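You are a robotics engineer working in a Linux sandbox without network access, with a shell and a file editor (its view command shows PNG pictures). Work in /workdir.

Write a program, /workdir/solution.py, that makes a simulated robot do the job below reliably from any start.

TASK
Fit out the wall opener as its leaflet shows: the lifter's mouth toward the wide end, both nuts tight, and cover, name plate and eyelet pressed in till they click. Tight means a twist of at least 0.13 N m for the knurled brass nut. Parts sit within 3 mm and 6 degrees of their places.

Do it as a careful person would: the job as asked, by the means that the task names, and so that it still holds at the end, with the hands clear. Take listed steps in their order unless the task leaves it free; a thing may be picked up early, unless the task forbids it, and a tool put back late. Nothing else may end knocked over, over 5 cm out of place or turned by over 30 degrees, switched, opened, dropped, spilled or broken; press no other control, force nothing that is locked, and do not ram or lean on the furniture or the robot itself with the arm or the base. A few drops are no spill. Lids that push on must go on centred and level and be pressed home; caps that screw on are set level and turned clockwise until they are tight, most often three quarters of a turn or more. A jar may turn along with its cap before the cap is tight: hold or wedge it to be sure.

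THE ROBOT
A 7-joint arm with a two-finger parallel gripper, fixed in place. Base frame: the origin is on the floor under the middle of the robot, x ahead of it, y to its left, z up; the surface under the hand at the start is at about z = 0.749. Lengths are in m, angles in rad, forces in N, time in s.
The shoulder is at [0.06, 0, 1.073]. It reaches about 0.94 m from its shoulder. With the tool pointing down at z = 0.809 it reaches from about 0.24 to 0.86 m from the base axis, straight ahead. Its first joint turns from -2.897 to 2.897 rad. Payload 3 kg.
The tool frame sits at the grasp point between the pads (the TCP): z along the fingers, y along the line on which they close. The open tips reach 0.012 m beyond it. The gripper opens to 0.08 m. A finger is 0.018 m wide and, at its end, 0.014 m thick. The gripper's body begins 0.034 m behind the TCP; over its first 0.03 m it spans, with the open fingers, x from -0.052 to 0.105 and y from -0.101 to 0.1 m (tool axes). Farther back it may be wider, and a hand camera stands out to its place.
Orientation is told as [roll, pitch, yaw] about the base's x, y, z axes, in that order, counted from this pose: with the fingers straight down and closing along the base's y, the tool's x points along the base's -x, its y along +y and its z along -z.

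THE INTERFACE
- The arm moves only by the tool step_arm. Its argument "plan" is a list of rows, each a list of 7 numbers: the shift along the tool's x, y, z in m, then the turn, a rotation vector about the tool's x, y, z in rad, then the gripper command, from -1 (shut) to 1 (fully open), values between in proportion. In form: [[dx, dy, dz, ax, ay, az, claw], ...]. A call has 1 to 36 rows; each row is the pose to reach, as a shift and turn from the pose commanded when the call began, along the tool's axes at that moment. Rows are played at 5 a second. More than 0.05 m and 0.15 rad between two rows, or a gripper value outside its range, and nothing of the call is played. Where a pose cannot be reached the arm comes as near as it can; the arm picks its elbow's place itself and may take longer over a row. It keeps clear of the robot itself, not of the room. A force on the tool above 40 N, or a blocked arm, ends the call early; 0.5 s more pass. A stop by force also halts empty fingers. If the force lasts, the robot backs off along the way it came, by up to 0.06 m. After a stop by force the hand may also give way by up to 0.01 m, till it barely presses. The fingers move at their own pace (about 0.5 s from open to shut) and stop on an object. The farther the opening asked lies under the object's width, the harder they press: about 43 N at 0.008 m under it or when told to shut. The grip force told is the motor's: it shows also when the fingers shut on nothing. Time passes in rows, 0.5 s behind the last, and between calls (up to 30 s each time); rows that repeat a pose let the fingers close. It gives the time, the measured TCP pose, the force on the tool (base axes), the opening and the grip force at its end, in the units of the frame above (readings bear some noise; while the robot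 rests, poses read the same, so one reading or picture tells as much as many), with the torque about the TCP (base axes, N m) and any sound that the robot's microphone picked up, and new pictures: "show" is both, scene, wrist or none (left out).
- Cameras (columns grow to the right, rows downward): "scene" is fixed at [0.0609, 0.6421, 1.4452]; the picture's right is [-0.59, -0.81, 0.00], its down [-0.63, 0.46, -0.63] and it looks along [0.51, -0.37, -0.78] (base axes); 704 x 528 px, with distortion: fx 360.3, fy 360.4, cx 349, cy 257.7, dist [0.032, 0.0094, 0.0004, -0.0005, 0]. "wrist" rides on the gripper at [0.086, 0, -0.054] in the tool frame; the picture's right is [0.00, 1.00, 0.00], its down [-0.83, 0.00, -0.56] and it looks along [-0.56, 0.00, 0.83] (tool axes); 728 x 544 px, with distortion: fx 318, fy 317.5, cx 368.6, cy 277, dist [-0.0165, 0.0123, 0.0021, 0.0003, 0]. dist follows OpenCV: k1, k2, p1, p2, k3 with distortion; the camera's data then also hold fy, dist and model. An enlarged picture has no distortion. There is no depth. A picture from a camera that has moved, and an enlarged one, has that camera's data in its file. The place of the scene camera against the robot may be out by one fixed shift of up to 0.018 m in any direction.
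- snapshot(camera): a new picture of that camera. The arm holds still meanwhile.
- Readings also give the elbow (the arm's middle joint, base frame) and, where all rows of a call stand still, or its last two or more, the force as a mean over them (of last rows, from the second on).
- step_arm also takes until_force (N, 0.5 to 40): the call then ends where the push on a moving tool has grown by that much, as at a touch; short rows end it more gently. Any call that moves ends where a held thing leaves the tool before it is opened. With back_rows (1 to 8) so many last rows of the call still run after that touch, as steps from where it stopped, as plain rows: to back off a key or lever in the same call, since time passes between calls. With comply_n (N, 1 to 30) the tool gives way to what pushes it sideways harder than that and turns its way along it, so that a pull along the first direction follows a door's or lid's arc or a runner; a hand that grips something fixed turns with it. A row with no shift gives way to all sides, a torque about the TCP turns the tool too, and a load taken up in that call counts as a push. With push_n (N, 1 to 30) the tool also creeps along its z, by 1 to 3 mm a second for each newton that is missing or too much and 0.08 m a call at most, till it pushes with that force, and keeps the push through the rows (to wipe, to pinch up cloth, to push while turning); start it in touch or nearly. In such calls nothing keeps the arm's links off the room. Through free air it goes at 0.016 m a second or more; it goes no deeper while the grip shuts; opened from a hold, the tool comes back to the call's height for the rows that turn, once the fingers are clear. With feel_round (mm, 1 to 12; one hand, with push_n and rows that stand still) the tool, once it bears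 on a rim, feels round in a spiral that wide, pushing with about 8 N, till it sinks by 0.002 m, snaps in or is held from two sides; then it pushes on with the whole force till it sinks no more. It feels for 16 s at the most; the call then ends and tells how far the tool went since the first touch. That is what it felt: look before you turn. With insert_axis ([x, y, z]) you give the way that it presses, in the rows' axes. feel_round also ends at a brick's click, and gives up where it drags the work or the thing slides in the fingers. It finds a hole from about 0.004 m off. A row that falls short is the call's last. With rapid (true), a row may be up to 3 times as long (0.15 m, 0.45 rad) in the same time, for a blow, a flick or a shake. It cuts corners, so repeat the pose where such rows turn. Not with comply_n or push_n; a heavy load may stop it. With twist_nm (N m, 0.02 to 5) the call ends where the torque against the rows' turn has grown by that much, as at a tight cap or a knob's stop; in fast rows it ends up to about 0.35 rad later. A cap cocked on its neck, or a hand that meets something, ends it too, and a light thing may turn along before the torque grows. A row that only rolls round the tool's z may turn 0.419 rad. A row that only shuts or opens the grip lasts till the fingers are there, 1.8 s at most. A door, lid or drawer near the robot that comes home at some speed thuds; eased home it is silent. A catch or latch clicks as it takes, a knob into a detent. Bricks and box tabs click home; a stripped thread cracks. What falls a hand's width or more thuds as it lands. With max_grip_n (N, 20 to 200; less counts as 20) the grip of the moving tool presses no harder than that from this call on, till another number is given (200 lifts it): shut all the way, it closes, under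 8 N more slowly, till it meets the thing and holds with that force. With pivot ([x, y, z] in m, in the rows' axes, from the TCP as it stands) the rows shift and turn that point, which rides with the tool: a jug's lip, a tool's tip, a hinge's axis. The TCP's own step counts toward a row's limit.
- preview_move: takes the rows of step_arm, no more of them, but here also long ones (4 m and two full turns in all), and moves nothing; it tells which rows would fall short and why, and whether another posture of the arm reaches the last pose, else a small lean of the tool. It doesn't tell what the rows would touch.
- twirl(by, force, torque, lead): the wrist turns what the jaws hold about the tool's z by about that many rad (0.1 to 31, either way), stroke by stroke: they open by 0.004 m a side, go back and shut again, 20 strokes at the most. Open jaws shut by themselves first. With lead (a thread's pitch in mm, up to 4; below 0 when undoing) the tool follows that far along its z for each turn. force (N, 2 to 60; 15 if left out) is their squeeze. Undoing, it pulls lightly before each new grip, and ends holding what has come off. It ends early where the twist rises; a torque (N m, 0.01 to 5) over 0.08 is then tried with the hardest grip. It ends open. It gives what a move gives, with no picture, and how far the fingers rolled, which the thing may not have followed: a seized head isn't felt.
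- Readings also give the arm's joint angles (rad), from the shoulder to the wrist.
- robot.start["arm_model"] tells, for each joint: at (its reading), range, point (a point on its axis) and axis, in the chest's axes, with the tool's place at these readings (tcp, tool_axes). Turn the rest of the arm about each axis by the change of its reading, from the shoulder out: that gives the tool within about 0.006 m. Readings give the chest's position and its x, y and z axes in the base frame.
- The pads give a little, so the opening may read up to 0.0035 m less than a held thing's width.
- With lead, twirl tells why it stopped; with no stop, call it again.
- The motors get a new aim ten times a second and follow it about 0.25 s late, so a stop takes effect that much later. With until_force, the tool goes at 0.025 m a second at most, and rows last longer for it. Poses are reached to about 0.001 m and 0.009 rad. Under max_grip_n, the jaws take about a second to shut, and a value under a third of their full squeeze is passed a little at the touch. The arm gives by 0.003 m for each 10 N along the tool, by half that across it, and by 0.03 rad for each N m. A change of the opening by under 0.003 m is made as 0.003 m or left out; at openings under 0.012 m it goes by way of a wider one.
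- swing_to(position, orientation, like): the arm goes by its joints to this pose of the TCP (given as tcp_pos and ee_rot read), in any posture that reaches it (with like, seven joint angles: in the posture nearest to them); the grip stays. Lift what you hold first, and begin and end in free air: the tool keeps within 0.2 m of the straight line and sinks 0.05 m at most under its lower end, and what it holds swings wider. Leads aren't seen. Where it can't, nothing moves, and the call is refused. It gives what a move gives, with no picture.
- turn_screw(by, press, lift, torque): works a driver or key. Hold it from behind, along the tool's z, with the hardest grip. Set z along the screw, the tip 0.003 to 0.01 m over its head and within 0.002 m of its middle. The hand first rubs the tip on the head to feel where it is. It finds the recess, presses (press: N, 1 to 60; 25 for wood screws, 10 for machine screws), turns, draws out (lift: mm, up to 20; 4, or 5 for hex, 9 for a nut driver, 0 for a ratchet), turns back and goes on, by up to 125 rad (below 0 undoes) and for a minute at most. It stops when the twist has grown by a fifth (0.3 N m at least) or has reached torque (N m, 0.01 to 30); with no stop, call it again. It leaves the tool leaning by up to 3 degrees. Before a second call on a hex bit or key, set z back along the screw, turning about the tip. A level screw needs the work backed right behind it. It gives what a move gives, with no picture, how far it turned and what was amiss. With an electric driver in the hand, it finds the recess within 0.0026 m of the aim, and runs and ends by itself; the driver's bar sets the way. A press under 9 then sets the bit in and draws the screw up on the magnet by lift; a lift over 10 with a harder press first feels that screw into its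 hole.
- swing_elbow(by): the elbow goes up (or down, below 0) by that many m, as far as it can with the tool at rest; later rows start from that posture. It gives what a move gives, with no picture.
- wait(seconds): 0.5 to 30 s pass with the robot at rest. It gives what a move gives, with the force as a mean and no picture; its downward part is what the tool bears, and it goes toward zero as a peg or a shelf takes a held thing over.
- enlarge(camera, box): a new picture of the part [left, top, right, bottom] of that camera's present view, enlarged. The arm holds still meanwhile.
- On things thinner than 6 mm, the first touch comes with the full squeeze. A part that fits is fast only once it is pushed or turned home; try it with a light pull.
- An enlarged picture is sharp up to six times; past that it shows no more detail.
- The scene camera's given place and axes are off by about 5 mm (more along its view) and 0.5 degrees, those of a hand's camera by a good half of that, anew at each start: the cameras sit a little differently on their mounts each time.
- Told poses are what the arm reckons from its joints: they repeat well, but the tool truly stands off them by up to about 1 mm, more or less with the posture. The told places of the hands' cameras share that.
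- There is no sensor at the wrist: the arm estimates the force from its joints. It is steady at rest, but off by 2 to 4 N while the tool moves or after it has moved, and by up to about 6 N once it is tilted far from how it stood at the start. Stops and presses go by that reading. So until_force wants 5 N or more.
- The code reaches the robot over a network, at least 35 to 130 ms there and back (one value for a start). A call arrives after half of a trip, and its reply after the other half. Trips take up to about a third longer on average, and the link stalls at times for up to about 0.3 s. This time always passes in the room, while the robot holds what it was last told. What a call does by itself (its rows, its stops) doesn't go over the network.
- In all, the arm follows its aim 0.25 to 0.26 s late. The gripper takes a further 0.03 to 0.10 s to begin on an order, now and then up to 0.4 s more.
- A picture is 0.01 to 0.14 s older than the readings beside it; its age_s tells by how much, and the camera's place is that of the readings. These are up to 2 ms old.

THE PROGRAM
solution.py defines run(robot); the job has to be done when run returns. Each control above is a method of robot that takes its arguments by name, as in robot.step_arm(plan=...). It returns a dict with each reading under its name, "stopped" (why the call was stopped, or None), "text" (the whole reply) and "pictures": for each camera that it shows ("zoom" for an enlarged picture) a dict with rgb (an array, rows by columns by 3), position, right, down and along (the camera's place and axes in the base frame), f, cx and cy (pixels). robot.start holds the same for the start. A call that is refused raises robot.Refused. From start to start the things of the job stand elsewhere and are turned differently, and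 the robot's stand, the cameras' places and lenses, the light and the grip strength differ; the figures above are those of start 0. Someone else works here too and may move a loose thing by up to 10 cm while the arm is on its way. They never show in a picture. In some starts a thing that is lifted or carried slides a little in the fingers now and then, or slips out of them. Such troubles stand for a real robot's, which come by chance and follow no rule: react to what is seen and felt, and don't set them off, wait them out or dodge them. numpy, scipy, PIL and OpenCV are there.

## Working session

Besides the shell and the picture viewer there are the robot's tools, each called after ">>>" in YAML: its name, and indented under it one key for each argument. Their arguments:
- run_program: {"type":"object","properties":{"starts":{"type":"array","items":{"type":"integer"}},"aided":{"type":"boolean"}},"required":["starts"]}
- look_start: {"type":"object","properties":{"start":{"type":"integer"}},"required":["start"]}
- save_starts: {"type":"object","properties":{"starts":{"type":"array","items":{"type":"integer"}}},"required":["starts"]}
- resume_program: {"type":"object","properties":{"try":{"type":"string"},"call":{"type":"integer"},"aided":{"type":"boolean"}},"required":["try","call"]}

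Start 0 reads:
clock: 0.0
tcp_pos: [0.3949, 0.0411, 1.0651]
ee_rot: [0.002, 0.0, 0.0]
contact_force: [0.0, 0.0, 0.0]
ft_torque: [0.0, 0.0, 0.0]
finger_gap: 0.08
grip_force: 0.0
joint angles: [0.183, -0.667, -0.058, 2.707, -0.038, 1.101, 0.157]
elbow: [-0.068, -0.029, 1.3721]
chest position: [0.0, 0.0, 1.073]
chest axes: [[1.0, 0.0, 0.0], [0.0, 1.0, 0.0], [0.0, 0.0, 1.0]]
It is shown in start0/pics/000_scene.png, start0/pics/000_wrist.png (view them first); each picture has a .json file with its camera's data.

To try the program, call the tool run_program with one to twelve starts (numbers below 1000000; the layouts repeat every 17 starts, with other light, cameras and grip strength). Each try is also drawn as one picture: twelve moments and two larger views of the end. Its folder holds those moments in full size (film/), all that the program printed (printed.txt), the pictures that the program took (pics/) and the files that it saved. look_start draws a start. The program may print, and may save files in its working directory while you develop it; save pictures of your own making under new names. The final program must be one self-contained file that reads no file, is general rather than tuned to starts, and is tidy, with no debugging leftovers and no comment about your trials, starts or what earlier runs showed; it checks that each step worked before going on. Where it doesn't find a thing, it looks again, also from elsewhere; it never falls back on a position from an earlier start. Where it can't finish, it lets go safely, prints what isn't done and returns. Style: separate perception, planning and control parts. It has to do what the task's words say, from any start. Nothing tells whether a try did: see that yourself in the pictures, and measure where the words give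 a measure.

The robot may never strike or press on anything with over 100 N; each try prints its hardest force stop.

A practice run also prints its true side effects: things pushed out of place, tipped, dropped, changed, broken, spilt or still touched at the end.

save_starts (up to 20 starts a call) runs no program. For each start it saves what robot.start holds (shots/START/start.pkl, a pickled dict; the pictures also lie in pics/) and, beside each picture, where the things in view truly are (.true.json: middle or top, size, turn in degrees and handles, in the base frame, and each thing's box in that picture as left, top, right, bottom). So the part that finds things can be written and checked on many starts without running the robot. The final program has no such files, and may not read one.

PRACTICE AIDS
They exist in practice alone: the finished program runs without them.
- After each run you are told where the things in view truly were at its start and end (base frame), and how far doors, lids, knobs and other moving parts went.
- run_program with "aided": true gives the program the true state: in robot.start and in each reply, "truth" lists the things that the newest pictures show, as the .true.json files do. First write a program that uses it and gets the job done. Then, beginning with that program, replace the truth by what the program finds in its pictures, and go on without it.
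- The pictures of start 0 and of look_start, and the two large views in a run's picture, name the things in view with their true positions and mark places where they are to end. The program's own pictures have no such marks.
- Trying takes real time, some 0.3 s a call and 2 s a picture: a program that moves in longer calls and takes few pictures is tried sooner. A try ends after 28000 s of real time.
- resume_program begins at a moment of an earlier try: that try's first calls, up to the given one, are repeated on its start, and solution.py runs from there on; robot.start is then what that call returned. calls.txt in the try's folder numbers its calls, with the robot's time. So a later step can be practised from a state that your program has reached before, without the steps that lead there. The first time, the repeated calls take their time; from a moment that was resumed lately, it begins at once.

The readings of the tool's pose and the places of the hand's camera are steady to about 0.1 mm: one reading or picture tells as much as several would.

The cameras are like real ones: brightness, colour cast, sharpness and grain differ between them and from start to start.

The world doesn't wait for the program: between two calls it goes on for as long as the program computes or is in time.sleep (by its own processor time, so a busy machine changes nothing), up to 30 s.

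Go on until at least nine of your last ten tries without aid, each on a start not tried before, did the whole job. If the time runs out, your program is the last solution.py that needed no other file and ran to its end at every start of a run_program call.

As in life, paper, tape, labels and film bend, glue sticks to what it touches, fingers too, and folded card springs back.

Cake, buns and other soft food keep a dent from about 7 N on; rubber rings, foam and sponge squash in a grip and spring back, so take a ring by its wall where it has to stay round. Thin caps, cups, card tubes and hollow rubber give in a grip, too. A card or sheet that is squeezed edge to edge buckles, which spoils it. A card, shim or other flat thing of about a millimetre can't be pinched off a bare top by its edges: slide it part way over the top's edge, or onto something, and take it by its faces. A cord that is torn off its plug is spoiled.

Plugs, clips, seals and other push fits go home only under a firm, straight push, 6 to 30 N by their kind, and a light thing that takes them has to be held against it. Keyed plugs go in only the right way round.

```bash
cd /workdir; ls -laR . | head -50; cat start0/pics/*.json; nproc; free -g; python3 -V; pip list 2>/dev/null
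```

```text
.:
total 16
drwxr-xr-x  4 agent agent 4096 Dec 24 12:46 .
drwxr-xr-x 22 root  root  4096 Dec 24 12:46 ..
drwxr-xr-x  2 agent agent 4096 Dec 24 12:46 pics
drwxr-xr-x  3 agent agent 4096 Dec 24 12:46 start0

./pics:
total 8
drwxr-xr-x 2 agent agent 4096 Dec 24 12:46 .
drwxr-xr-x 4 agent agent 4096 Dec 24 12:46 ..

./start0:
total 12
drwxr-xr-x 3 agent agent 4096 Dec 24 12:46 .
drwxr-xr-x 4 agent agent 4096 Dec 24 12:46 ..
drwxr-xr-x 2 agent agent 4096 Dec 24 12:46 pics

./start0/pics:
total 1184
drwxr-xr-x 2 agent agent   4096 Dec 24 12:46 .
drwxr-xr-x 3 agent agent   4096 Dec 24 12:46 ..
-rw-r--r-- 1 agent agent    275 Jan  1  1970 000_scene.json
-rw-r--r-- 1 agent agent 601159 Jan  1  1970 000_scene.png
-rw-r--r-- 1 agent agent    266 Jan  1  1970 000_wrist.json
-rw-r--r-- 1 agent agent 590596 Jan  1  1970 000_wrist.png
{"position": [0.0609, 0.6421, 1.4452], "right": [-0.5876, -0.8092, 0.0], "down": [-0.631, 0.4582, -0.6261], "along": [0.5066, -0.3679, -0.7798], "f": 360.3, "cx": 349.0, "cy": 257.7, "fy": 360.4, "dist": [0.032, 0.0094, 0.0004, -0.0005, 0], "model": "radial", "age_s": 0.082}{"position": [0.3089, 0.0419, 1.1193], "right": [-0.0, 1.0, 0.001], "down": [0.8285, -0.0005, 0.56], "along": [0.56, 0.0008, -0.8285], "f": 318.0, "cx": 368.6, "cy": 277.0, "fy": 317.5, "dist": [-0.0165, 0.0123, 0.0021, 0.0003, 0], "model": "radial", "age_s": 0.096}2
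               total        used        free      shared  buff/cache   available
Mem:               3           0           3           0           0           3
Swap:              0           0           0
Python 3.13.15
```

View /workdir/start0/pics/000_scene.png

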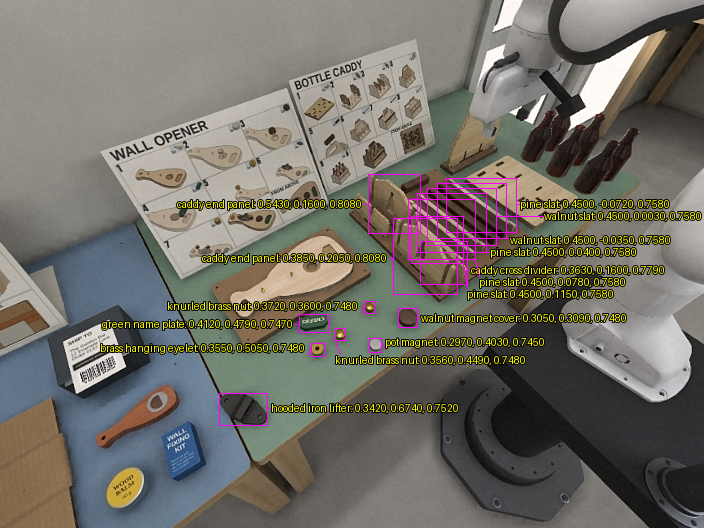

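View /workdir/start0/pics/000_wrist.png

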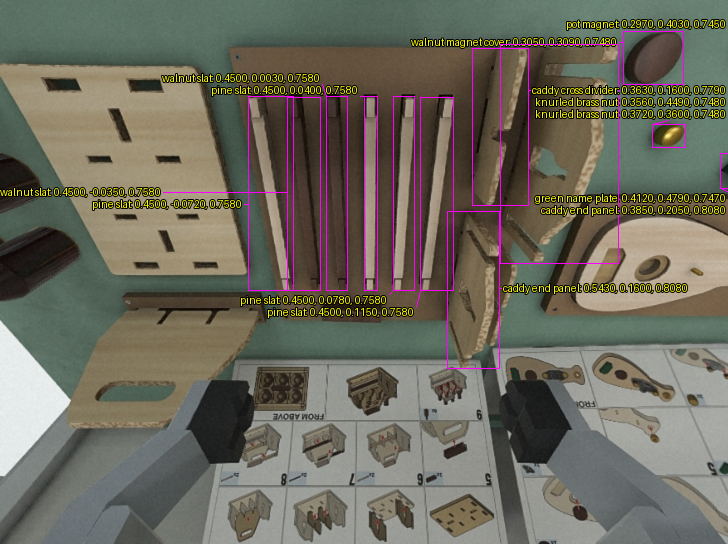

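>>> save_starts:
  starts: [0,1,2,3,4,5,6,7,8,9,10,11,12,13,14,15,16]

```text
shots/0: start.pkl, pics/000_scene.true.json, pics/000_wrist.true.json
shots/1: start.pkl, pics/000_scene.true.json, pics/000_wrist.true.json
shots/2: start.pkl, pics/000_scene.true.json, pics/000_wrist.true.json
shots/3: start.pkl, pics/000_scene.true.json, pics/000_wrist.true.json
shots/4: start.pkl, pics/000_scene.true.json, pics/000_wrist.true.json
shots/5: start.pkl, pics/000_scene.true.json, pics/000_wrist.true.json
shots/6: start.pkl, pics/000_scene.true.json, pics/000_wrist.true.json
shots/7: start.pkl, pics/000_scene.true.json, pics/000_wrist.true.json
shots/8: start.pkl, pics/000_scene.true.json, pics/000_wrist.true.json
shots/9: start.pkl, pics/000_scene.true.json, pics/000_wrist.true.json
shots/10: start.pkl, pics/000_scene.true.json, pics/000_wrist.true.json
shots/11: start.pkl, pics/000_scene.true.json, pics/000_wrist.true.json
shots/12: start.pkl, pics/000_scene.true.json, pics/000_wrist.true.json
shots/13: start.pkl, pics/000_scene.true.json, pics/000_wrist.true.json
shots/14: start.pkl, pics/000_scene.true.json, pics/000_wrist.true.json
shots/15: start.pkl, pics/000_scene.true.json, pics/000_wrist.true.json
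shots/16: start.pkl, pics/000_scene.true.json, pics/000_wrist.true.json
```

>>> look_start:
  start: 1

```text
clock: 0.0
tcp_pos: [0.362, 0.4268, 1.0575]
ee_rot: [0.0, 0.0, -0.002]
contact_force: [0.0, 0.0, 0.0]
ft_torque: [0.0, 0.0, 0.0]
finger_gap: 0.08
grip_force: 0.1
joint angles: [0.948, -0.058, 0.007, 2.175, 0.002, 1.026, 0.956]
elbow: [0.097, 0.0518, 1.393]
chest position: [-0.0001, 0.0002, 1.073]
chest axes: [[1.0, 0.0, 0.0], [0.0, 1.0, 0.0], [0.0, 0.0, 1.0]]
pictures: runs/002_start1/pics/000_scene.png, runs/002_start1/pics/000_wrist.png
```

```bash
cd /workdir; cat shots/0/pics/000_scene.true.json; echo; python3 -c "
import pickle
d=pickle.load(open('shots/0/start.pkl','rb'))
for k,v in d.items():
    if k!='pictures': print(k,':',v)
for k,v in d['pictures'].items():
    print(k,{a:(b if a!='rgb' else b.shape) for a,b in v.items()})
"; python3 -c "
import cv2,scipy,numpy,PIL
print(cv2.__version__,scipy.__version__,numpy.__version__,PIL.__version__)"; python3 -c "import matplotlib"; python3 -c "import sklearn"; python3 -c "import torch"; which gcc g++
```

```text
{"time_s": 0.0, "things": [{"name": "pot magnet", "centre": [0.297, 0.403, 0.745], "size": [0.025, 0.025, 0.01], "yaw": 110.0, "tilt": 0, "foot_top_z": [0.74, 0.75], "box": [369, 338, 381, 352]}, {"name": "hooded iron lifter", "centre": [0.342, 0.674, 0.752], "size": [0.096, 0.042, 0.024], "yaw": -149.0, "tilt": 0, "foot_top_z": [0.74, 0.764], "box": [219, 393, 267, 425]}, {"name": "walnut magnet cover", "centre": [0.305, 0.309, 0.748], "size": [0.04, 0.04, 0.016], "yaw": -168.0, "tilt": 0, "foot_top_z": [0.74, 0.756], "box": [398, 308, 417, 327]}, {"name": "green name plate", "centre": [0.412, 0.479, 0.747], "size": [0.026, 0.06, 0.014], "yaw": -25.0, "tilt": 0, "foot_top_z": [0.74, 0.754], "box":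 [299, 314, 328, 332]}, {"name": "brass hanging eyelet", "centre": [0.355, 0.505, 0.748], "size": [0.024, 0.024, 0.016], "yaw": 86.0, "tilt": 0, "foot_top_z": [0.74, 0.756], "box": [311, 343, 324, 356]}, {"name": "knurled brass nut", "centre": [0.372, 0.36, 0.748], "size": [0.021, 0.02, 0.017], "yaw": -114.0, "tilt": 0, "foot_top_z": [0.74, 0.757], "box": [364, 301, 375, 313]}, {"name": "knurled brass nut", "centre": [0.356, 0.449, 0.748], "size": [0.021, 0.02, 0.017], "yaw": 123.0, "tilt": 0, "foot_top_z": [0.74, 0.757], "box": [335, 328, 345, 340]}, {"name": "caddy end panel", "centre": [0.385, 0.205, 0.808], "size": [0.176, 0.009, 0.127], "yaw": 0.0, "tilt": 0, "foot_top_z": [0.745, 0.872], "box": [393, 218, 457, 294]}, {"name": "caddy cross divider", "centre": [0.363, 0.16, 0.779], "size": [0.131, 0.006, 0.069], "yaw": 0.0, "tilt": 0, "foot_top_z": [0.745, 0.814], "box": [420, 241, 467, 284]}, {"name": "pine slat", "centre": [0.45, 0.04, 0.758], "size": [0.012, 0.228, 0.026], "yaw": -90.0, "tilt": 0, "foot_top_z": [0.745, 0.771], "box": [417, 193, 486, 252]}, {"name": "pine slat", "centre": [0.45, 0.078, 0.758], "size": [0.012, 0.228, 0.026], "yaw": -90.0, "tilt": 0, "foot_top_z": [0.745, 0.771], "box": [408, 199, 475, 259]}, {"name": "walnut slat", "centre": [0.45, 0.003, 0.758], "size": [0.012, 0.228, 0.026], "yaw": -90.0, "tilt": 0, "foot_top_z": [0.745, 0.771], "box": [427, 188, 496, 245]}, {"name": "caddy end panel", "centre": [0.543, 0.16, 0.808], "size": [0.176, 0.009, 0.127], "yaw": 0.0, "tilt": 0, "foot_top_z": [0.745, 0.872], "box": [368, 174, 420, 233]}, {"name": "pine slat", "centre": [0.45, 0.115, 0.758], "size": [0.012, 0.228, 0.026], "yaw": -90.0, "tilt": 0, "foot_top_z": [0.745, 0.771], "box": [411, 216, 463, 263]}, {"name": "walnut slat", "centre": [0.45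, -0.035, 0.758], "size": [0.012, 0.228, 0.026], "yaw": -90.0, "tilt": 0, "foot_top_z": [0.745, 0.771], "box": [437, 183, 506, 238]}, {"name": "pine slat", "centre": [0.45, -0.072, 0.758], "size": [0.012, 0.228, 0.026], "yaw": -90.0, "tilt": 0, "foot_top_z": [0.745, 0.771], "box": [446, 178, 516, 232]}]}
stopped : None
text : clock: 0.0
tcp_pos: [0.3949, 0.0411, 1.0651]
ee_rot: [0.002, 0.0, 0.0]
contact_force: [0.0, 0.0, 0.0]
ft_torque: [0.0, 0.0, 0.0]
finger_gap: 0.08
grip_force: 0.0
joint angles: [0.183, -0.667, -0.058, 2.707, -0.038, 1.101, 0.157]
elbow: [-0.068, -0.029, 1.3721]
chest position: [0.0, 0.0, 1.073]
chest axes: [[1.0, 0.0, 0.0], [0.0, 1.0, 0.0], [0.0, 0.0, 1.0]]
clock : 0.0
tcp_pos : [0.3949, 0.0411, 1.0651]
ee_rot : [0.002, 0.0, 0.0]
contact_force : [0.0, 0.0, 0.0]
ft_torque : [0.0, 0.0, 0.0]
finger_gap : 0.08
grip_force : 0.0
joint angles : [0.183, -0.667, -0.058, 2.707, -0.038, 1.101, 0.157]
elbow : [-0.068, -0.029, 1.3721]
chest position : [0.0, 0.0, 1.073]
chest axes : [[1.0, 0.0, 0.0], [0.0, 1.0, 0.0], [0.0, 0.0, 1.0]]
arm_model : {'at': [0.18396, -0.66689, -0.05812, 2.70631, -0.0391, 1.10218, 0.15673], 'range': [[-2.86234, 2.86234], [-1.72788, 1.72788], [-2.86234, 2.86234], [0.10472, 3.03687], [-2.86234, 2.86234], [-0.57596, 3.12414], [-3.64774, 2.07694]], 'point': [[0.06, 0.0, 0.0], [0.06, 0.0, 0.0], [-0.1322, -0.0357, 0.2483], [-0.0677, -0.0286, 0.2992], [0.308, 0.0273, 0.1992], [0.308, 0.0273, 0.1992], [0.3948, 0.041, 0.0921]], 'axis': [[0.0, 0.0, 1.0], [-0.1829, 0.9831, 0.0], [-0.6082, -0.1131, 0.7857], [-0.1377, 0.9898, 0.0359], [0.8811, 0.139, -0.4521], [-0.1553, 0.9879, 0.001], [-0.0006, 0.001, -1.0]], 'slides': [False, False, False, False, False, False, False], 'tcp': [0.3948, 0.0411, -0.0079], 'tool_axes': [[-1.0, 0.0008, 0.0006], [0.0008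, 1.0, 0.001], [-0.0006, 0.001, -1.0]]}
scene {'position': array([0.0609, 0.6421, 1.4452]), 'right': array([-0.5876, -0.8092,  0.    ]), 'down': array([-0.631 ,  0.4582, -0.6261]), 'along': array([ 0.5066, -0.3679, -0.7798]), 'f': 360.3, 'cx': 349.0, 'cy': 257.7, 'fy': 360.4, 'dist': array([ 0.032 ,  0.0094,  0.0004, -0.0005,  0.    ]), 'model': 'radial', 'age_s': 0.082, 'rgb': (528, 704, 3)}
wrist {'position': array([0.3089, 0.0419, 1.1193]), 'right': array([-0.   ,  1.   ,  0.001]), 'down': array([ 8.285e-01, -5.000e-04,  5.600e-01]), 'along': array([ 5.600e-01,  8.000e-04, -8.285e-01]), 'f': 318.0, 'cx': 368.6, 'cy': 277.0, 'fy': 317.5, 'dist': array([-0.0165,  0.0123,  0.0021,  0.0003,  0.    ]), 'model': 'radial', 'age_s': 0.096, 'rgb': (544, 728, 3)}
4.12.0 1.16.1 2.3.5 12.3.0Traceback (most recent call last):
  File "<string>", line 1, in <module>
    import matplotlib
ModuleNotFoundError: No module named 'matplotlib'
Traceback (most recent call last):
  File "<string>", line 1, in <module>
    import sklearn
ModuleNotFoundError: No module named 'sklearn'
Traceback (most recent call last):
  File "<string>", line 1, in <module>
    import torch
ModuleNotFoundError: No module named 'torch'
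which: no gcc in (/usr/local/sbin:/usr/local/bin:/usr/sbin:/usr/bin:/sbin:/bin)
which: no g++ in (/usr/local/sbin:/usr/local/bin:/usr/sbin:/usr/bin:/sbin:/bin)
```

View /workdir/runs/002_start1/pics/000_scene.png

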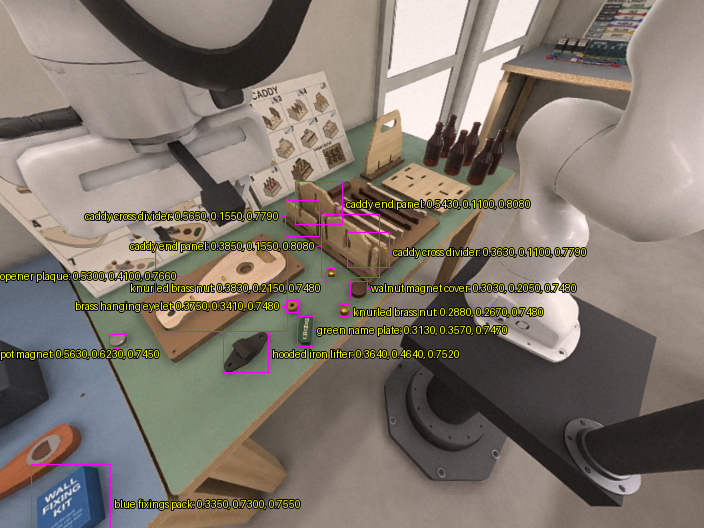

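View /workdir/runs/002_start1/pics/000_wrist.png

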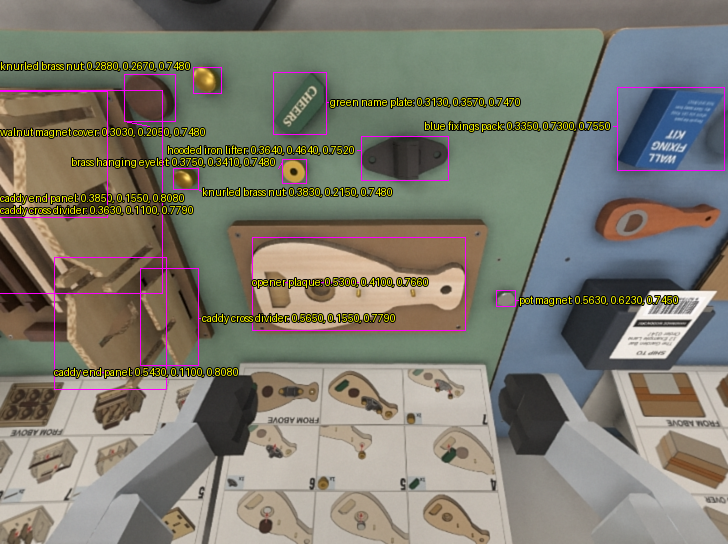

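```bash
cd /workdir; mkdir -p tmp; cat > tmp/mont.py <<'E'
import cv2,numpy as np,pickle,json
ims=[pickle.load(open(f'shots/{i}/start.pkl','rb')) for i in range(17)]
for k in range(3):
    t=[]
    for i in range(6*k,6*k+6):
        if i<17:
            im=ims[i]['pictures']['scene']['rgb'][...,::-1].copy()
            cv2.putText(im,str(i),(10,30),0,1,(0,0,255),2)
        else: im=np.zeros((528,704,3),np.uint8)
        t.append(im)
    cv2.imwrite(f'tmp/m{k}.png',np.vstack([np.hstack(t[:3]),np.hstack(t[3:])]))
for i in range(17):
    d=ims[i]
    print(i,d['tcp_pos'],d['ee_rot'],d['pictures']['scene']['position'],d['pictures']['scene']['f'],d['pictures']['wrist']['f'],d['pictures']['wrist']['rgb'].shape,d['chest_position'] if 'chest_position' in d else d['chest position'])
    seen={}
    for c in('scene','wrist'):
        for t in json.load(open(f'shots/{i}/pics/000_{c}.true.json'))['things']:
            seen[(t['name'],tuple(t['centre']))]=t
    for k,t in sorted(seen.items()):
        if 'caddy' in k[0] or 'slat' in k[0]: continue
        print('   ',t['name'],t['centre'],t['size'],t['yaw'],t['tilt'],t['foot_top_z'],{a:b for a,b in t.items() if a not in('name','centre','size','yaw','tilt','foot_top_z','box')} or '')
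E
python3 tmp/mont.py
```

```text
0 [0.3949, 0.0411, 1.0651] [0.002, 0.0, 0.0] [0.0609 0.6421 1.4452] 360.3 318.0 (544, 728, 3) [0.0, 0.0, 1.073]
    brass hanging eyelet [0.355, 0.505, 0.748] [0.024, 0.024, 0.016] 86.0 0 [0.74, 0.756] 
    green name plate [0.412, 0.479, 0.747] [0.026, 0.06, 0.014] -25.0 0 [0.74, 0.754] 
    hooded iron lifter [0.342, 0.674, 0.752] [0.096, 0.042, 0.024] -149.0 0 [0.74, 0.764] 
    knurled brass nut [0.356, 0.449, 0.748] [0.021, 0.02, 0.017] 123.0 0 [0.74, 0.757] 
    knurled brass nut [0.372, 0.36, 0.748] [0.021, 0.02, 0.017] -114.0 0 [0.74, 0.757] 
    pot magnet [0.297, 0.403, 0.745] [0.025, 0.025, 0.01] 110.0 0 [0.74, 0.75] 
    walnut magnet cover [0.305, 0.309, 0.748] [0.04, 0.04, 0.016] -168.0 0 [0.74, 0.756] 
1 [0.362, 0.4268, 1.0575] [0.0, 0.0, -0.002] [0.0601 0.4895 1.2861] 270.6 318.0 (544, 728, 3) [-0.0001, 0.0002, 1.073]
    blue fixings pack [0.335, 0.73, 0.755] [0.045, 0.07, 0.03] -95.0 0 [0.74, 0.77] 
    brass hanging eyelet [0.375, 0.341, 0.748] [0.024, 0.024, 0.016] -110.0 0 [0.74, 0.756] 
    green name plate [0.313, 0.357, 0.747] [0.026, 0.06, 0.014] -136.0 0 [0.74, 0.754] 
    hooded iron lifter [0.364, 0.464, 0.752] [0.096, 0.042, 0.024] 94.0 0 [0.74, 0.764] 
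    knurled brass nut [0.288, 0.267, 0.748] [0.021, 0.02, 0.017] 139.0 0 [0.74, 0.757] 
    knurled brass nut [0.383, 0.215, 0.748] [0.021, 0.02, 0.017] 27.0 0 [0.74, 0.757] 
    opener plaque [0.53, 0.41, 0.766] [0.28, 0.146, 0.032] -90.0 0 [0.75, 0.782] 
    pot magnet [0.563, 0.623, 0.745] [0.025, 0.025, 0.01] -34.0 0 [0.74, 0.75] 
    walnut magnet cover [0.303, 0.205, 0.748] [0.04, 0.04, 0.016] -74.0 0 [0.74, 0.756] 
2 [0.4747, 0.0994, 1.0258] [0.0, 0.002, 0.0] [0.064  0.645  1.4464] 272.3 318.0 (544, 728, 3) [-0.0001, 0.0001, 1.0731]
    brass hanging eyelet [0.313, 0.503, 0.748] [0.024, 0.024, 0.016] 115.0 0 [0.74, 0.756] 
    green name plate [0.306, 0.434, 0.747] [0.026, 0.06, 0.014] 157.0 0 [0.74, 0.754] 
    hooded iron lifter [0.355, 0.597, 0.752] [0.096, 0.042, 0.024] 91.0 0 [0.74, 0.764] 
    knurled brass nut [0.367, 0.463, 0.748] [0.021, 0.02, 0.017] -105.0 0 [0.74, 0.757] 
    knurled brass nut [0.41, 0.513, 0.748] [0.021, 0.02, 0.017] -4.0 0 [0.74, 0.757] 
    pot magnet [0.367, 0.324, 0.745] [0.025, 0.025, 0.01] 72.0 0 [0.74, 0.75] 
    walnut magnet cover [0.301, 0.311, 0.748] [0.04, 0.04, 0.016] -80.0 0 [0.74, 0.756] 
3 [0.1772, 0.4842, 1.0578] [0.0, 0.0, 0.002] [0.4003 0.6396 1.4431] 265.5 318.0 (544, 728, 3) [-0.0002, -0.0001, 1.073]
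    brass hanging eyelet [0.475, 0.578, 0.748] [0.024, 0.024, 0.016] 48.0 0 [0.74, 0.756] 
    green name plate [0.456, 0.351, 0.747] [0.026, 0.06, 0.014] -168.0 0 [0.74, 0.754] 
    hooded iron lifter [0.458, 0.665, 0.752] [0.096, 0.042, 0.024] -120.0 0 [0.74, 0.764] 
    knurled brass nut [0.395, 0.322, 0.748] [0.021, 0.02, 0.017] -36.0 0 [0.74, 0.757] 
    knurled brass nut [0.426, 0.573, 0.748] [0.021, 0.02, 0.017] -95.0 0 [0.74, 0.757] 
    pot magnet [0.507, 0.27, 0.745] [0.025, 0.025, 0.01] -89.0 0 [0.74, 0.75] 
    walnut magnet cover [0.49, 0.458, 0.748] [0.04, 0.04, 0.016] 90.0 0 [0.74, 0.756] 
4 [0.4171, 0.2382, 1.0956] [0.002, 0.0, -0.002] [0.061  0.4947 1.4442] 266.2 318.0 (544, 728, 3) [-0.0002, -0.0001, 1.0728]
    brass hanging eyelet [0.441, 0.67, 0.748] [0.024, 0.024, 0.016] -147.0 0 [0.74, 0.756] 
    green name plate [0.44, 0.4, 0.747] [0.026, 0.06, 0.014] -135.0 0 [0.74, 0.754] 
    hooded iron lifter [0.366, 0.555, 0.752] [0.096, 0.042, 0.024] -90.0 0 [0.74, 0.764] 
    knurled brass nut [0.46, 0.483, 0.748] [0.021, 0.02, 0.017] 150.0 0 [0.74, 0.757] 
    knurled brass nut [0.629, 0.349, 0.748] [0.021, 0.02, 0.017] 80.0 0 [0.74, 0.757] 
    pot magnet [0.553, 0.342, 0.745] [0.025, 0.025, 0.01] 153.0 0 [0.74, 0.75] 
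    walnut magnet cover [0.546, 0.42, 0.748] [0.04, 0.04, 0.016] -163.0 0 [0.74, 0.756] 
5 [0.408, 0.1357, 1.0323] [0.0, 0.0, 0.0] [0.2249 0.4897 1.2837] 231.6 318.0 (544, 728, 3) [-0.0001, 0.0, 1.0729]
    brass hanging eyelet [0.388, 0.465, 0.748] [0.024, 0.024, 0.016] 23.0 0 [0.74, 0.756] 
    green name plate [0.352, 0.626, 0.747] [0.026, 0.06, 0.014] -55.0 0 [0.74, 0.754] 
    hooded iron lifter [0.304, 0.52, 0.752] [0.096, 0.042, 0.024] -65.0 0 [0.74, 0.764] 
    knurled brass nut [0.367, 0.412, 0.748] [0.021, 0.02, 0.017] 69.0 0 [0.74, 0.757] 
    knurled brass nut [0.395, 0.369, 0.748] [0.021, 0.02, 0.017] -157.0 0 [0.74, 0.757] 
    pot magnet [0.306, 0.406, 0.745] [0.025, 0.025, 0.01] -86.0 0 [0.74, 0.75] 
    walnut magnet cover [0.31, 0.348, 0.748] [0.04, 0.04, 0.016] 126.0 0 [0.74, 0.756] 
6 [0.2143, 0.3216, 0.9916] [0.002, -0.001, 0.002] [0.0574 0.6352 1.2883] 331.3 318.0 (544, 728, 3) [-0.0, 0.0, 1.0729]
    brass hanging eyelet [0.431, 0.611, 0.748] [0.024, 0.024, 0.016] -132.0 0 [0.74, 0.756] 
    green name plate [0.394, 0.356, 0.747] [0.026, 0.06, 0.014] -64.0 0 [0.74, 0.754] 
    hooded iron lifter [0.424, 0.512, 0.752] [0.096, 0.042, 0.024] -14.0 0 [0.74, 0.764] 
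    knurled brass nut [0.415, 0.299, 0.748] [0.021, 0.02, 0.017] 92.0 0 [0.74, 0.757] 
    knurled brass nut [0.501, 0.362, 0.748] [0.021, 0.02, 0.017] 164.0 0 [0.74, 0.757] 
    pot magnet [0.498, 0.265, 0.745] [0.025, 0.025, 0.01] -5.0 0 [0.74, 0.75] 
    walnut magnet cover [0.481, 0.43, 0.748] [0.04, 0.04, 0.016] 22.0 0 [0.74, 0.756] 
7 [0.4304, 0.0876, 1.0418] [0.0, 0.0, 0.0] [0.0627 0.6462 1.445 ] 303.2 318.0 (544, 728, 3) [-0.0001, 0.0001, 1.073]
    brass hanging eyelet [0.461, 0.582, 0.748] [0.024, 0.024, 0.016] -86.0 0 [0.74, 0.756] 
    green name plate [0.356, 0.546, 0.747] [0.026, 0.06, 0.014] -93.0 0 [0.74, 0.754] 
    hooded iron lifter [0.362, 0.642, 0.752] [0.096, 0.042, 0.024] -163.0 0 [0.74, 0.764] 
    knurled brass nut [0.353, 0.386, 0.748] [0.021, 0.02, 0.017] 119.0 0 [0.74, 0.757] 
    knurled brass nut [0.382, 0.476, 0.748] [0.021, 0.02, 0.017] -164.0 0 [0.74, 0.757] 
    pot magnet [0.37, 0.729, 0.745] [0.025, 0.025, 0.01] 66.0 0 [0.74, 0.75] 
    walnut magnet cover [0.429, 0.405, 0.748] [0.04, 0.04, 0.016] -172.0 0 [0.74, 0.756] 
8 [0.3737, 0.3096, 1.0412] [0.0, 0.0, 0.0] [0.2304 0.6421 1.2848] 322.6 318.0 (544, 728, 3) [0.0001, -0.0001, 1.073]
    brass hanging eyelet [0.433, 0.681, 0.748] [0.024, 0.024, 0.016] 23.0 0 [0.74, 0.756] 
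    green name plate [0.496, 0.381, 0.747] [0.026, 0.06, 0.014] -145.0 0 [0.74, 0.754] 
    hooded iron lifter [0.465, 0.545, 0.752] [0.096, 0.042, 0.024] -92.0 0 [0.74, 0.764] 
    knurled brass nut [0.387, 0.462, 0.748] [0.021, 0.02, 0.017] 47.0 0 [0.74, 0.757] 
    knurled brass nut [0.478, 0.725, 0.748] [0.021, 0.02, 0.017] -24.0 0 [0.74, 0.757] 
    pot magnet [0.459, 0.448, 0.745] [0.025, 0.025, 0.01] -115.0 0 [0.74, 0.75] 
    walnut magnet cover [0.408, 0.389, 0.748] [0.04, 0.04, 0.016] -162.0 0 [0.74, 0.756] 
9 [0.4757, 0.1727, 1.0517] [0.0, 0.0, 0.0] [0.0643 0.6493 1.4459] 335.6 318.0 (544, 728, 3) [-0.0, -0.0001, 1.0731]
    brass hanging eyelet [0.277, 0.599, 0.748] [0.024, 0.024, 0.016] -155.0 0 [0.74, 0.756] 
    green name plate [0.314, 0.349, 0.747] [0.026, 0.06, 0.014] -47.0 0 [0.74, 0.754] 
    hooded iron lifter [0.346, 0.514, 0.752] [0.096, 0.042, 0.024] -36.0 0 [0.74, 0.764] 
    knurled brass nut [0.324, 0.257, 0.748] [0.021, 0.02, 0.017] -147.0 0 [0.74, 0.757] 
    knurled brass nut [0.377, 0.398, 0.748] [0.021, 0.02, 0.017] 104.0 0 [0.74, 0.757] 
    pot magnet [0.351, 0.639, 0.745] [0.025, 0.025, 0.01] -161.0 0 [0.74, 0.75] 
    walnut grip [0.607, 0.015, 0.765] [0.022, 0.084, 0.024] -2.0 0 [0.753, 0.777] 
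    walnut magnet cover [0.381, 0.31, 0.748] [0.04, 0.04, 0.016] -95.0 0 [0.74, 0.756] 
10 [0.3441, 0.4419, 1.0596] [0.0, 0.0, 0.0] [0.0647 0.6499 1.2862] 344.2 318.0 (544, 728, 3) [-0.0002, -0.0002, 1.0729]
    brass hanging eyelet [0.386, 0.478, 0.748] [0.024, 0.024, 0.016] 18.0 0 [0.74, 0.756] 
    green name plate [0.393, 0.581, 0.747] [0.026, 0.06, 0.014] -111.0 0 [0.74, 0.754] 
    hooded iron lifter [0.439, 0.695, 0.752] [0.096, 0.042, 0.024] -135.0 0 [0.74, 0.764] 
    knurled brass nut [0.449, 0.517, 0.748] [0.021, 0.02, 0.017] 108.0 0 [0.74, 0.757] 
    knurled brass nut [0.454, 0.313, 0.748] [0.021, 0.02, 0.017] 131.0 0 [0.74, 0.757] 
    opener plaque [0.58, 0.51, 0.766] [0.28, 0.146, 0.032] -90.0 0 [0.75, 0.782] 
    pot magnet [0.348, 0.312, 0.745] [0.025, 0.025, 0.01] 39.0 0 [0.74, 0.75] 
    walnut magnet cover [0.415, 0.384, 0.748] [0.04, 0.04, 0.016] 62.0 0 [0.74, 0.756] 
11 [0.391, 0.3581, 1.0343] [0.0, 0.0, 0.0] [0.403  0.6396 1.2834] 301.2 318.0 (544, 728, 3) [0.0001, -0.0001, 1.073]
    brass hanging eyelet [0.573, 0.658, 0.748] [0.024, 0.024, 0.016] -22.0 0 [0.74, 0.756] 
    green name plate [0.458, 0.441, 0.747] [0.026, 0.06, 0.014] 135.0 0 [0.74, 0.754] 
    hooded iron lifter [0.436, 0.626, 0.752] [0.096, 0.042, 0.024] -175.0 0 [0.74, 0.764] 
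    knurled brass nut [0.46, 0.355, 0.748] [0.021, 0.02, 0.017] -169.0 0 [0.74, 0.757] 
    knurled brass nut [0.475, 0.569, 0.748] [0.021, 0.02, 0.017] 157.0 0 [0.74, 0.757] 
    opener plaque [0.63, 0.46, 0.766] [0.28, 0.146, 0.032] -90.0 0 [0.75, 0.782] 
    pot magnet [0.49, 0.28, 0.745] [0.025, 0.025, 0.01] 3.0 0 [0.74, 0.75] 
    walnut magnet cover [0.398, 0.357, 0.748] [0.04, 0.04, 0.016] 51.0 0 [0.74, 0.756] 
12 [0.4809, 0.0621, 0.9994] [0.0, 0.0, 0.0] [0.2243 0.6371 1.2853] 287.2 318.0 (544, 728, 3) [-0.0, -0.0, 1.073]
    brass hanging eyelet [0.24, 0.565, 0.748] [0.024, 0.024, 0.016] 107.0 0 [0.74, 0.756] 
    green name plate [0.248, 0.454, 0.747] [0.026, 0.06, 0.014] 69.0 0 [0.74, 0.754] 
    hooded iron lifter [0.326, 0.463, 0.752] [0.096, 0.042, 0.024] 89.0 0 [0.74, 0.764] 
    knurled brass nut [0.472, 0.46, 0.748] [0.021, 0.02, 0.017] -39.0 0 [0.74, 0.757] 
    knurled brass nut [0.478, 0.506, 0.748] [0.021, 0.02, 0.017] 69.0 0 [0.74, 0.757] 
    pot magnet [0.531, 0.406, 0.745] [0.025, 0.025, 0.01] 61.0 0 [0.74, 0.75] 
    walnut magnet cover [0.55, 0.48, 0.748] [0.04, 0.04, 0.016] -23.0 0 [0.74, 0.756] 
13 [0.2768, 0.4577, 1.053] [0.0, 0.0, 0.002] [0.0639 0.6461 1.2861] 332.0 318.0 (544, 728, 3) [-0.0, -0.0001, 1.0731]
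    brass hanging eyelet [0.457, 0.586, 0.748] [0.024, 0.024, 0.016] 90.0 0 [0.74, 0.756] 
    green name plate [0.389, 0.517, 0.747] [0.026, 0.06, 0.014] 32.0 0 [0.74, 0.754] 
    hooded iron lifter [0.513, 0.713, 0.752] [0.096, 0.042, 0.024] -2.0 0 [0.74, 0.764] 
    knurled brass nut [0.328, 0.519, 0.748] [0.021, 0.02, 0.017] -2.0 0 [0.74, 0.757] 
    knurled brass nut [0.374, 0.581, 0.748] [0.021, 0.02, 0.017] 118.0 0 [0.74, 0.757] 
    opener plaque [0.58, 0.51, 0.766] [0.28, 0.146, 0.032] -90.0 0 [0.75, 0.782] 
    pot magnet [0.412, 0.443, 0.745] [0.025, 0.025, 0.01] 53.0 0 [0.74, 0.75] 
    walnut magnet cover [0.365, 0.359, 0.748] [0.04, 0.04, 0.016] -34.0 0 [0.74, 0.756] 
14 [0.0867, 0.5076, 1.0239] [0.0, 0.0, 0.0] [0.3954 0.6411 1.4429] 320.8 318.0 (544, 728, 3) [0.0001, 0.0001, 1.073]
    brass hanging eyelet [0.303, 0.273, 0.748] [0.024, 0.024, 0.016] -158.0 0 [0.74, 0.756] 
    green name plate [0.393, 0.469, 0.747] [0.026, 0.06, 0.014] -128.0 0 [0.74, 0.754] 
    hooded iron lifter [0.303, 0.56, 0.752] [0.096, 0.042, 0.024] 70.0 0 [0.74, 0.764] 
    knurled brass nut [0.327, 0.334, 0.748] [0.021, 0.02, 0.017] 45.0 0 [0.74, 0.757] 
    knurled brass nut [0.379, 0.573, 0.748] [0.021, 0.02, 0.017] -80.0 0 [0.74, 0.757] 
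    pot magnet [0.342, 0.405, 0.745] [0.025, 0.025, 0.01] -112.0 0 [0.74, 0.75] 
    walnut magnet cover [0.435, 0.253, 0.748] [0.04, 0.04, 0.016] -135.0 0 [0.74, 0.756] 
15 [0.3451, 0.4093, 1.0949] [0.0, 0.0, 0.0] [0.0544 0.6463 1.4412] 231.6 318.0 (544, 728, 3) [-0.0001, -0.0, 1.0728]
    blue fixings pack [0.07, 0.485, 0.755] [0.045, 0.07, 0.03] -5.0 0 [0.74, 0.77] 
    brass hanging eyelet [0.295, 0.533, 0.748] [0.024, 0.024, 0.016] 48.0 0 [0.74, 0.756] 
    green name plate [0.397, 0.465, 0.747] [0.026, 0.06, 0.014] -12.0 0 [0.74, 0.754] 
    hooded iron lifter [0.209, 0.452, 0.752] [0.096, 0.042, 0.024] 137.0 0 [0.74, 0.764] 
    knurled brass nut [0.343, 0.459, 0.748] [0.021, 0.02, 0.017] -55.0 0 [0.74, 0.757] 
    knurled brass nut [0.448, 0.493, 0.748] [0.021, 0.02, 0.017] -21.0 0 [0.74, 0.757] 
    opener plaque [0.39, 0.68, 0.766] [0.28, 0.146, 0.032] 0.0 0 [0.75, 0.782] 
    pot magnet [0.196, 0.675, 0.745] [0.025, 0.025, 0.01] 7.0 0 [0.74, 0.75] 
    walnut magnet cover [0.546, 0.496, 0.748] [0.04, 0.04, 0.016] -96.0 0 [0.74, 0.756] 
16 [0.3089, 0.4666, 1.0965] [0.0, 0.0, 0.0] [0.3958 0.6404 1.2831] 237.8 318.0 (544, 728, 3) [0.0, -0.0, 1.0729]
    brass hanging eyelet [0.452, 0.693, 0.748] [0.024, 0.024, 0.016] 76.0 0 [0.74, 0.756] 
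    green name plate [0.401, 0.522, 0.747] [0.026, 0.06, 0.014] 143.0 0 [0.74, 0.754] 
    hooded iron lifter [0.372, 0.642, 0.752] [0.096, 0.042, 0.024] 127.0 0 [0.74, 0.764] 
    knurled brass nut [0.433, 0.359, 0.748] [0.021, 0.02, 0.017] -25.0 0 [0.74, 0.757] 
    knurled brass nut [0.52, 0.701, 0.748] [0.021, 0.02, 0.017] 50.0 0 [0.74, 0.757] 
    opener plaque [0.58, 0.51, 0.766] [0.28, 0.146, 0.032] -90.0 0 [0.75, 0.782] 
    pot magnet [0.453, 0.586, 0.745] [0.025, 0.025, 0.01] 89.0 0 [0.74, 0.75] 
    walnut magnet cover [0.347, 0.391, 0.748] [0.04, 0.04, 0.016] 22.0 0 [0.74, 0.756] 
```

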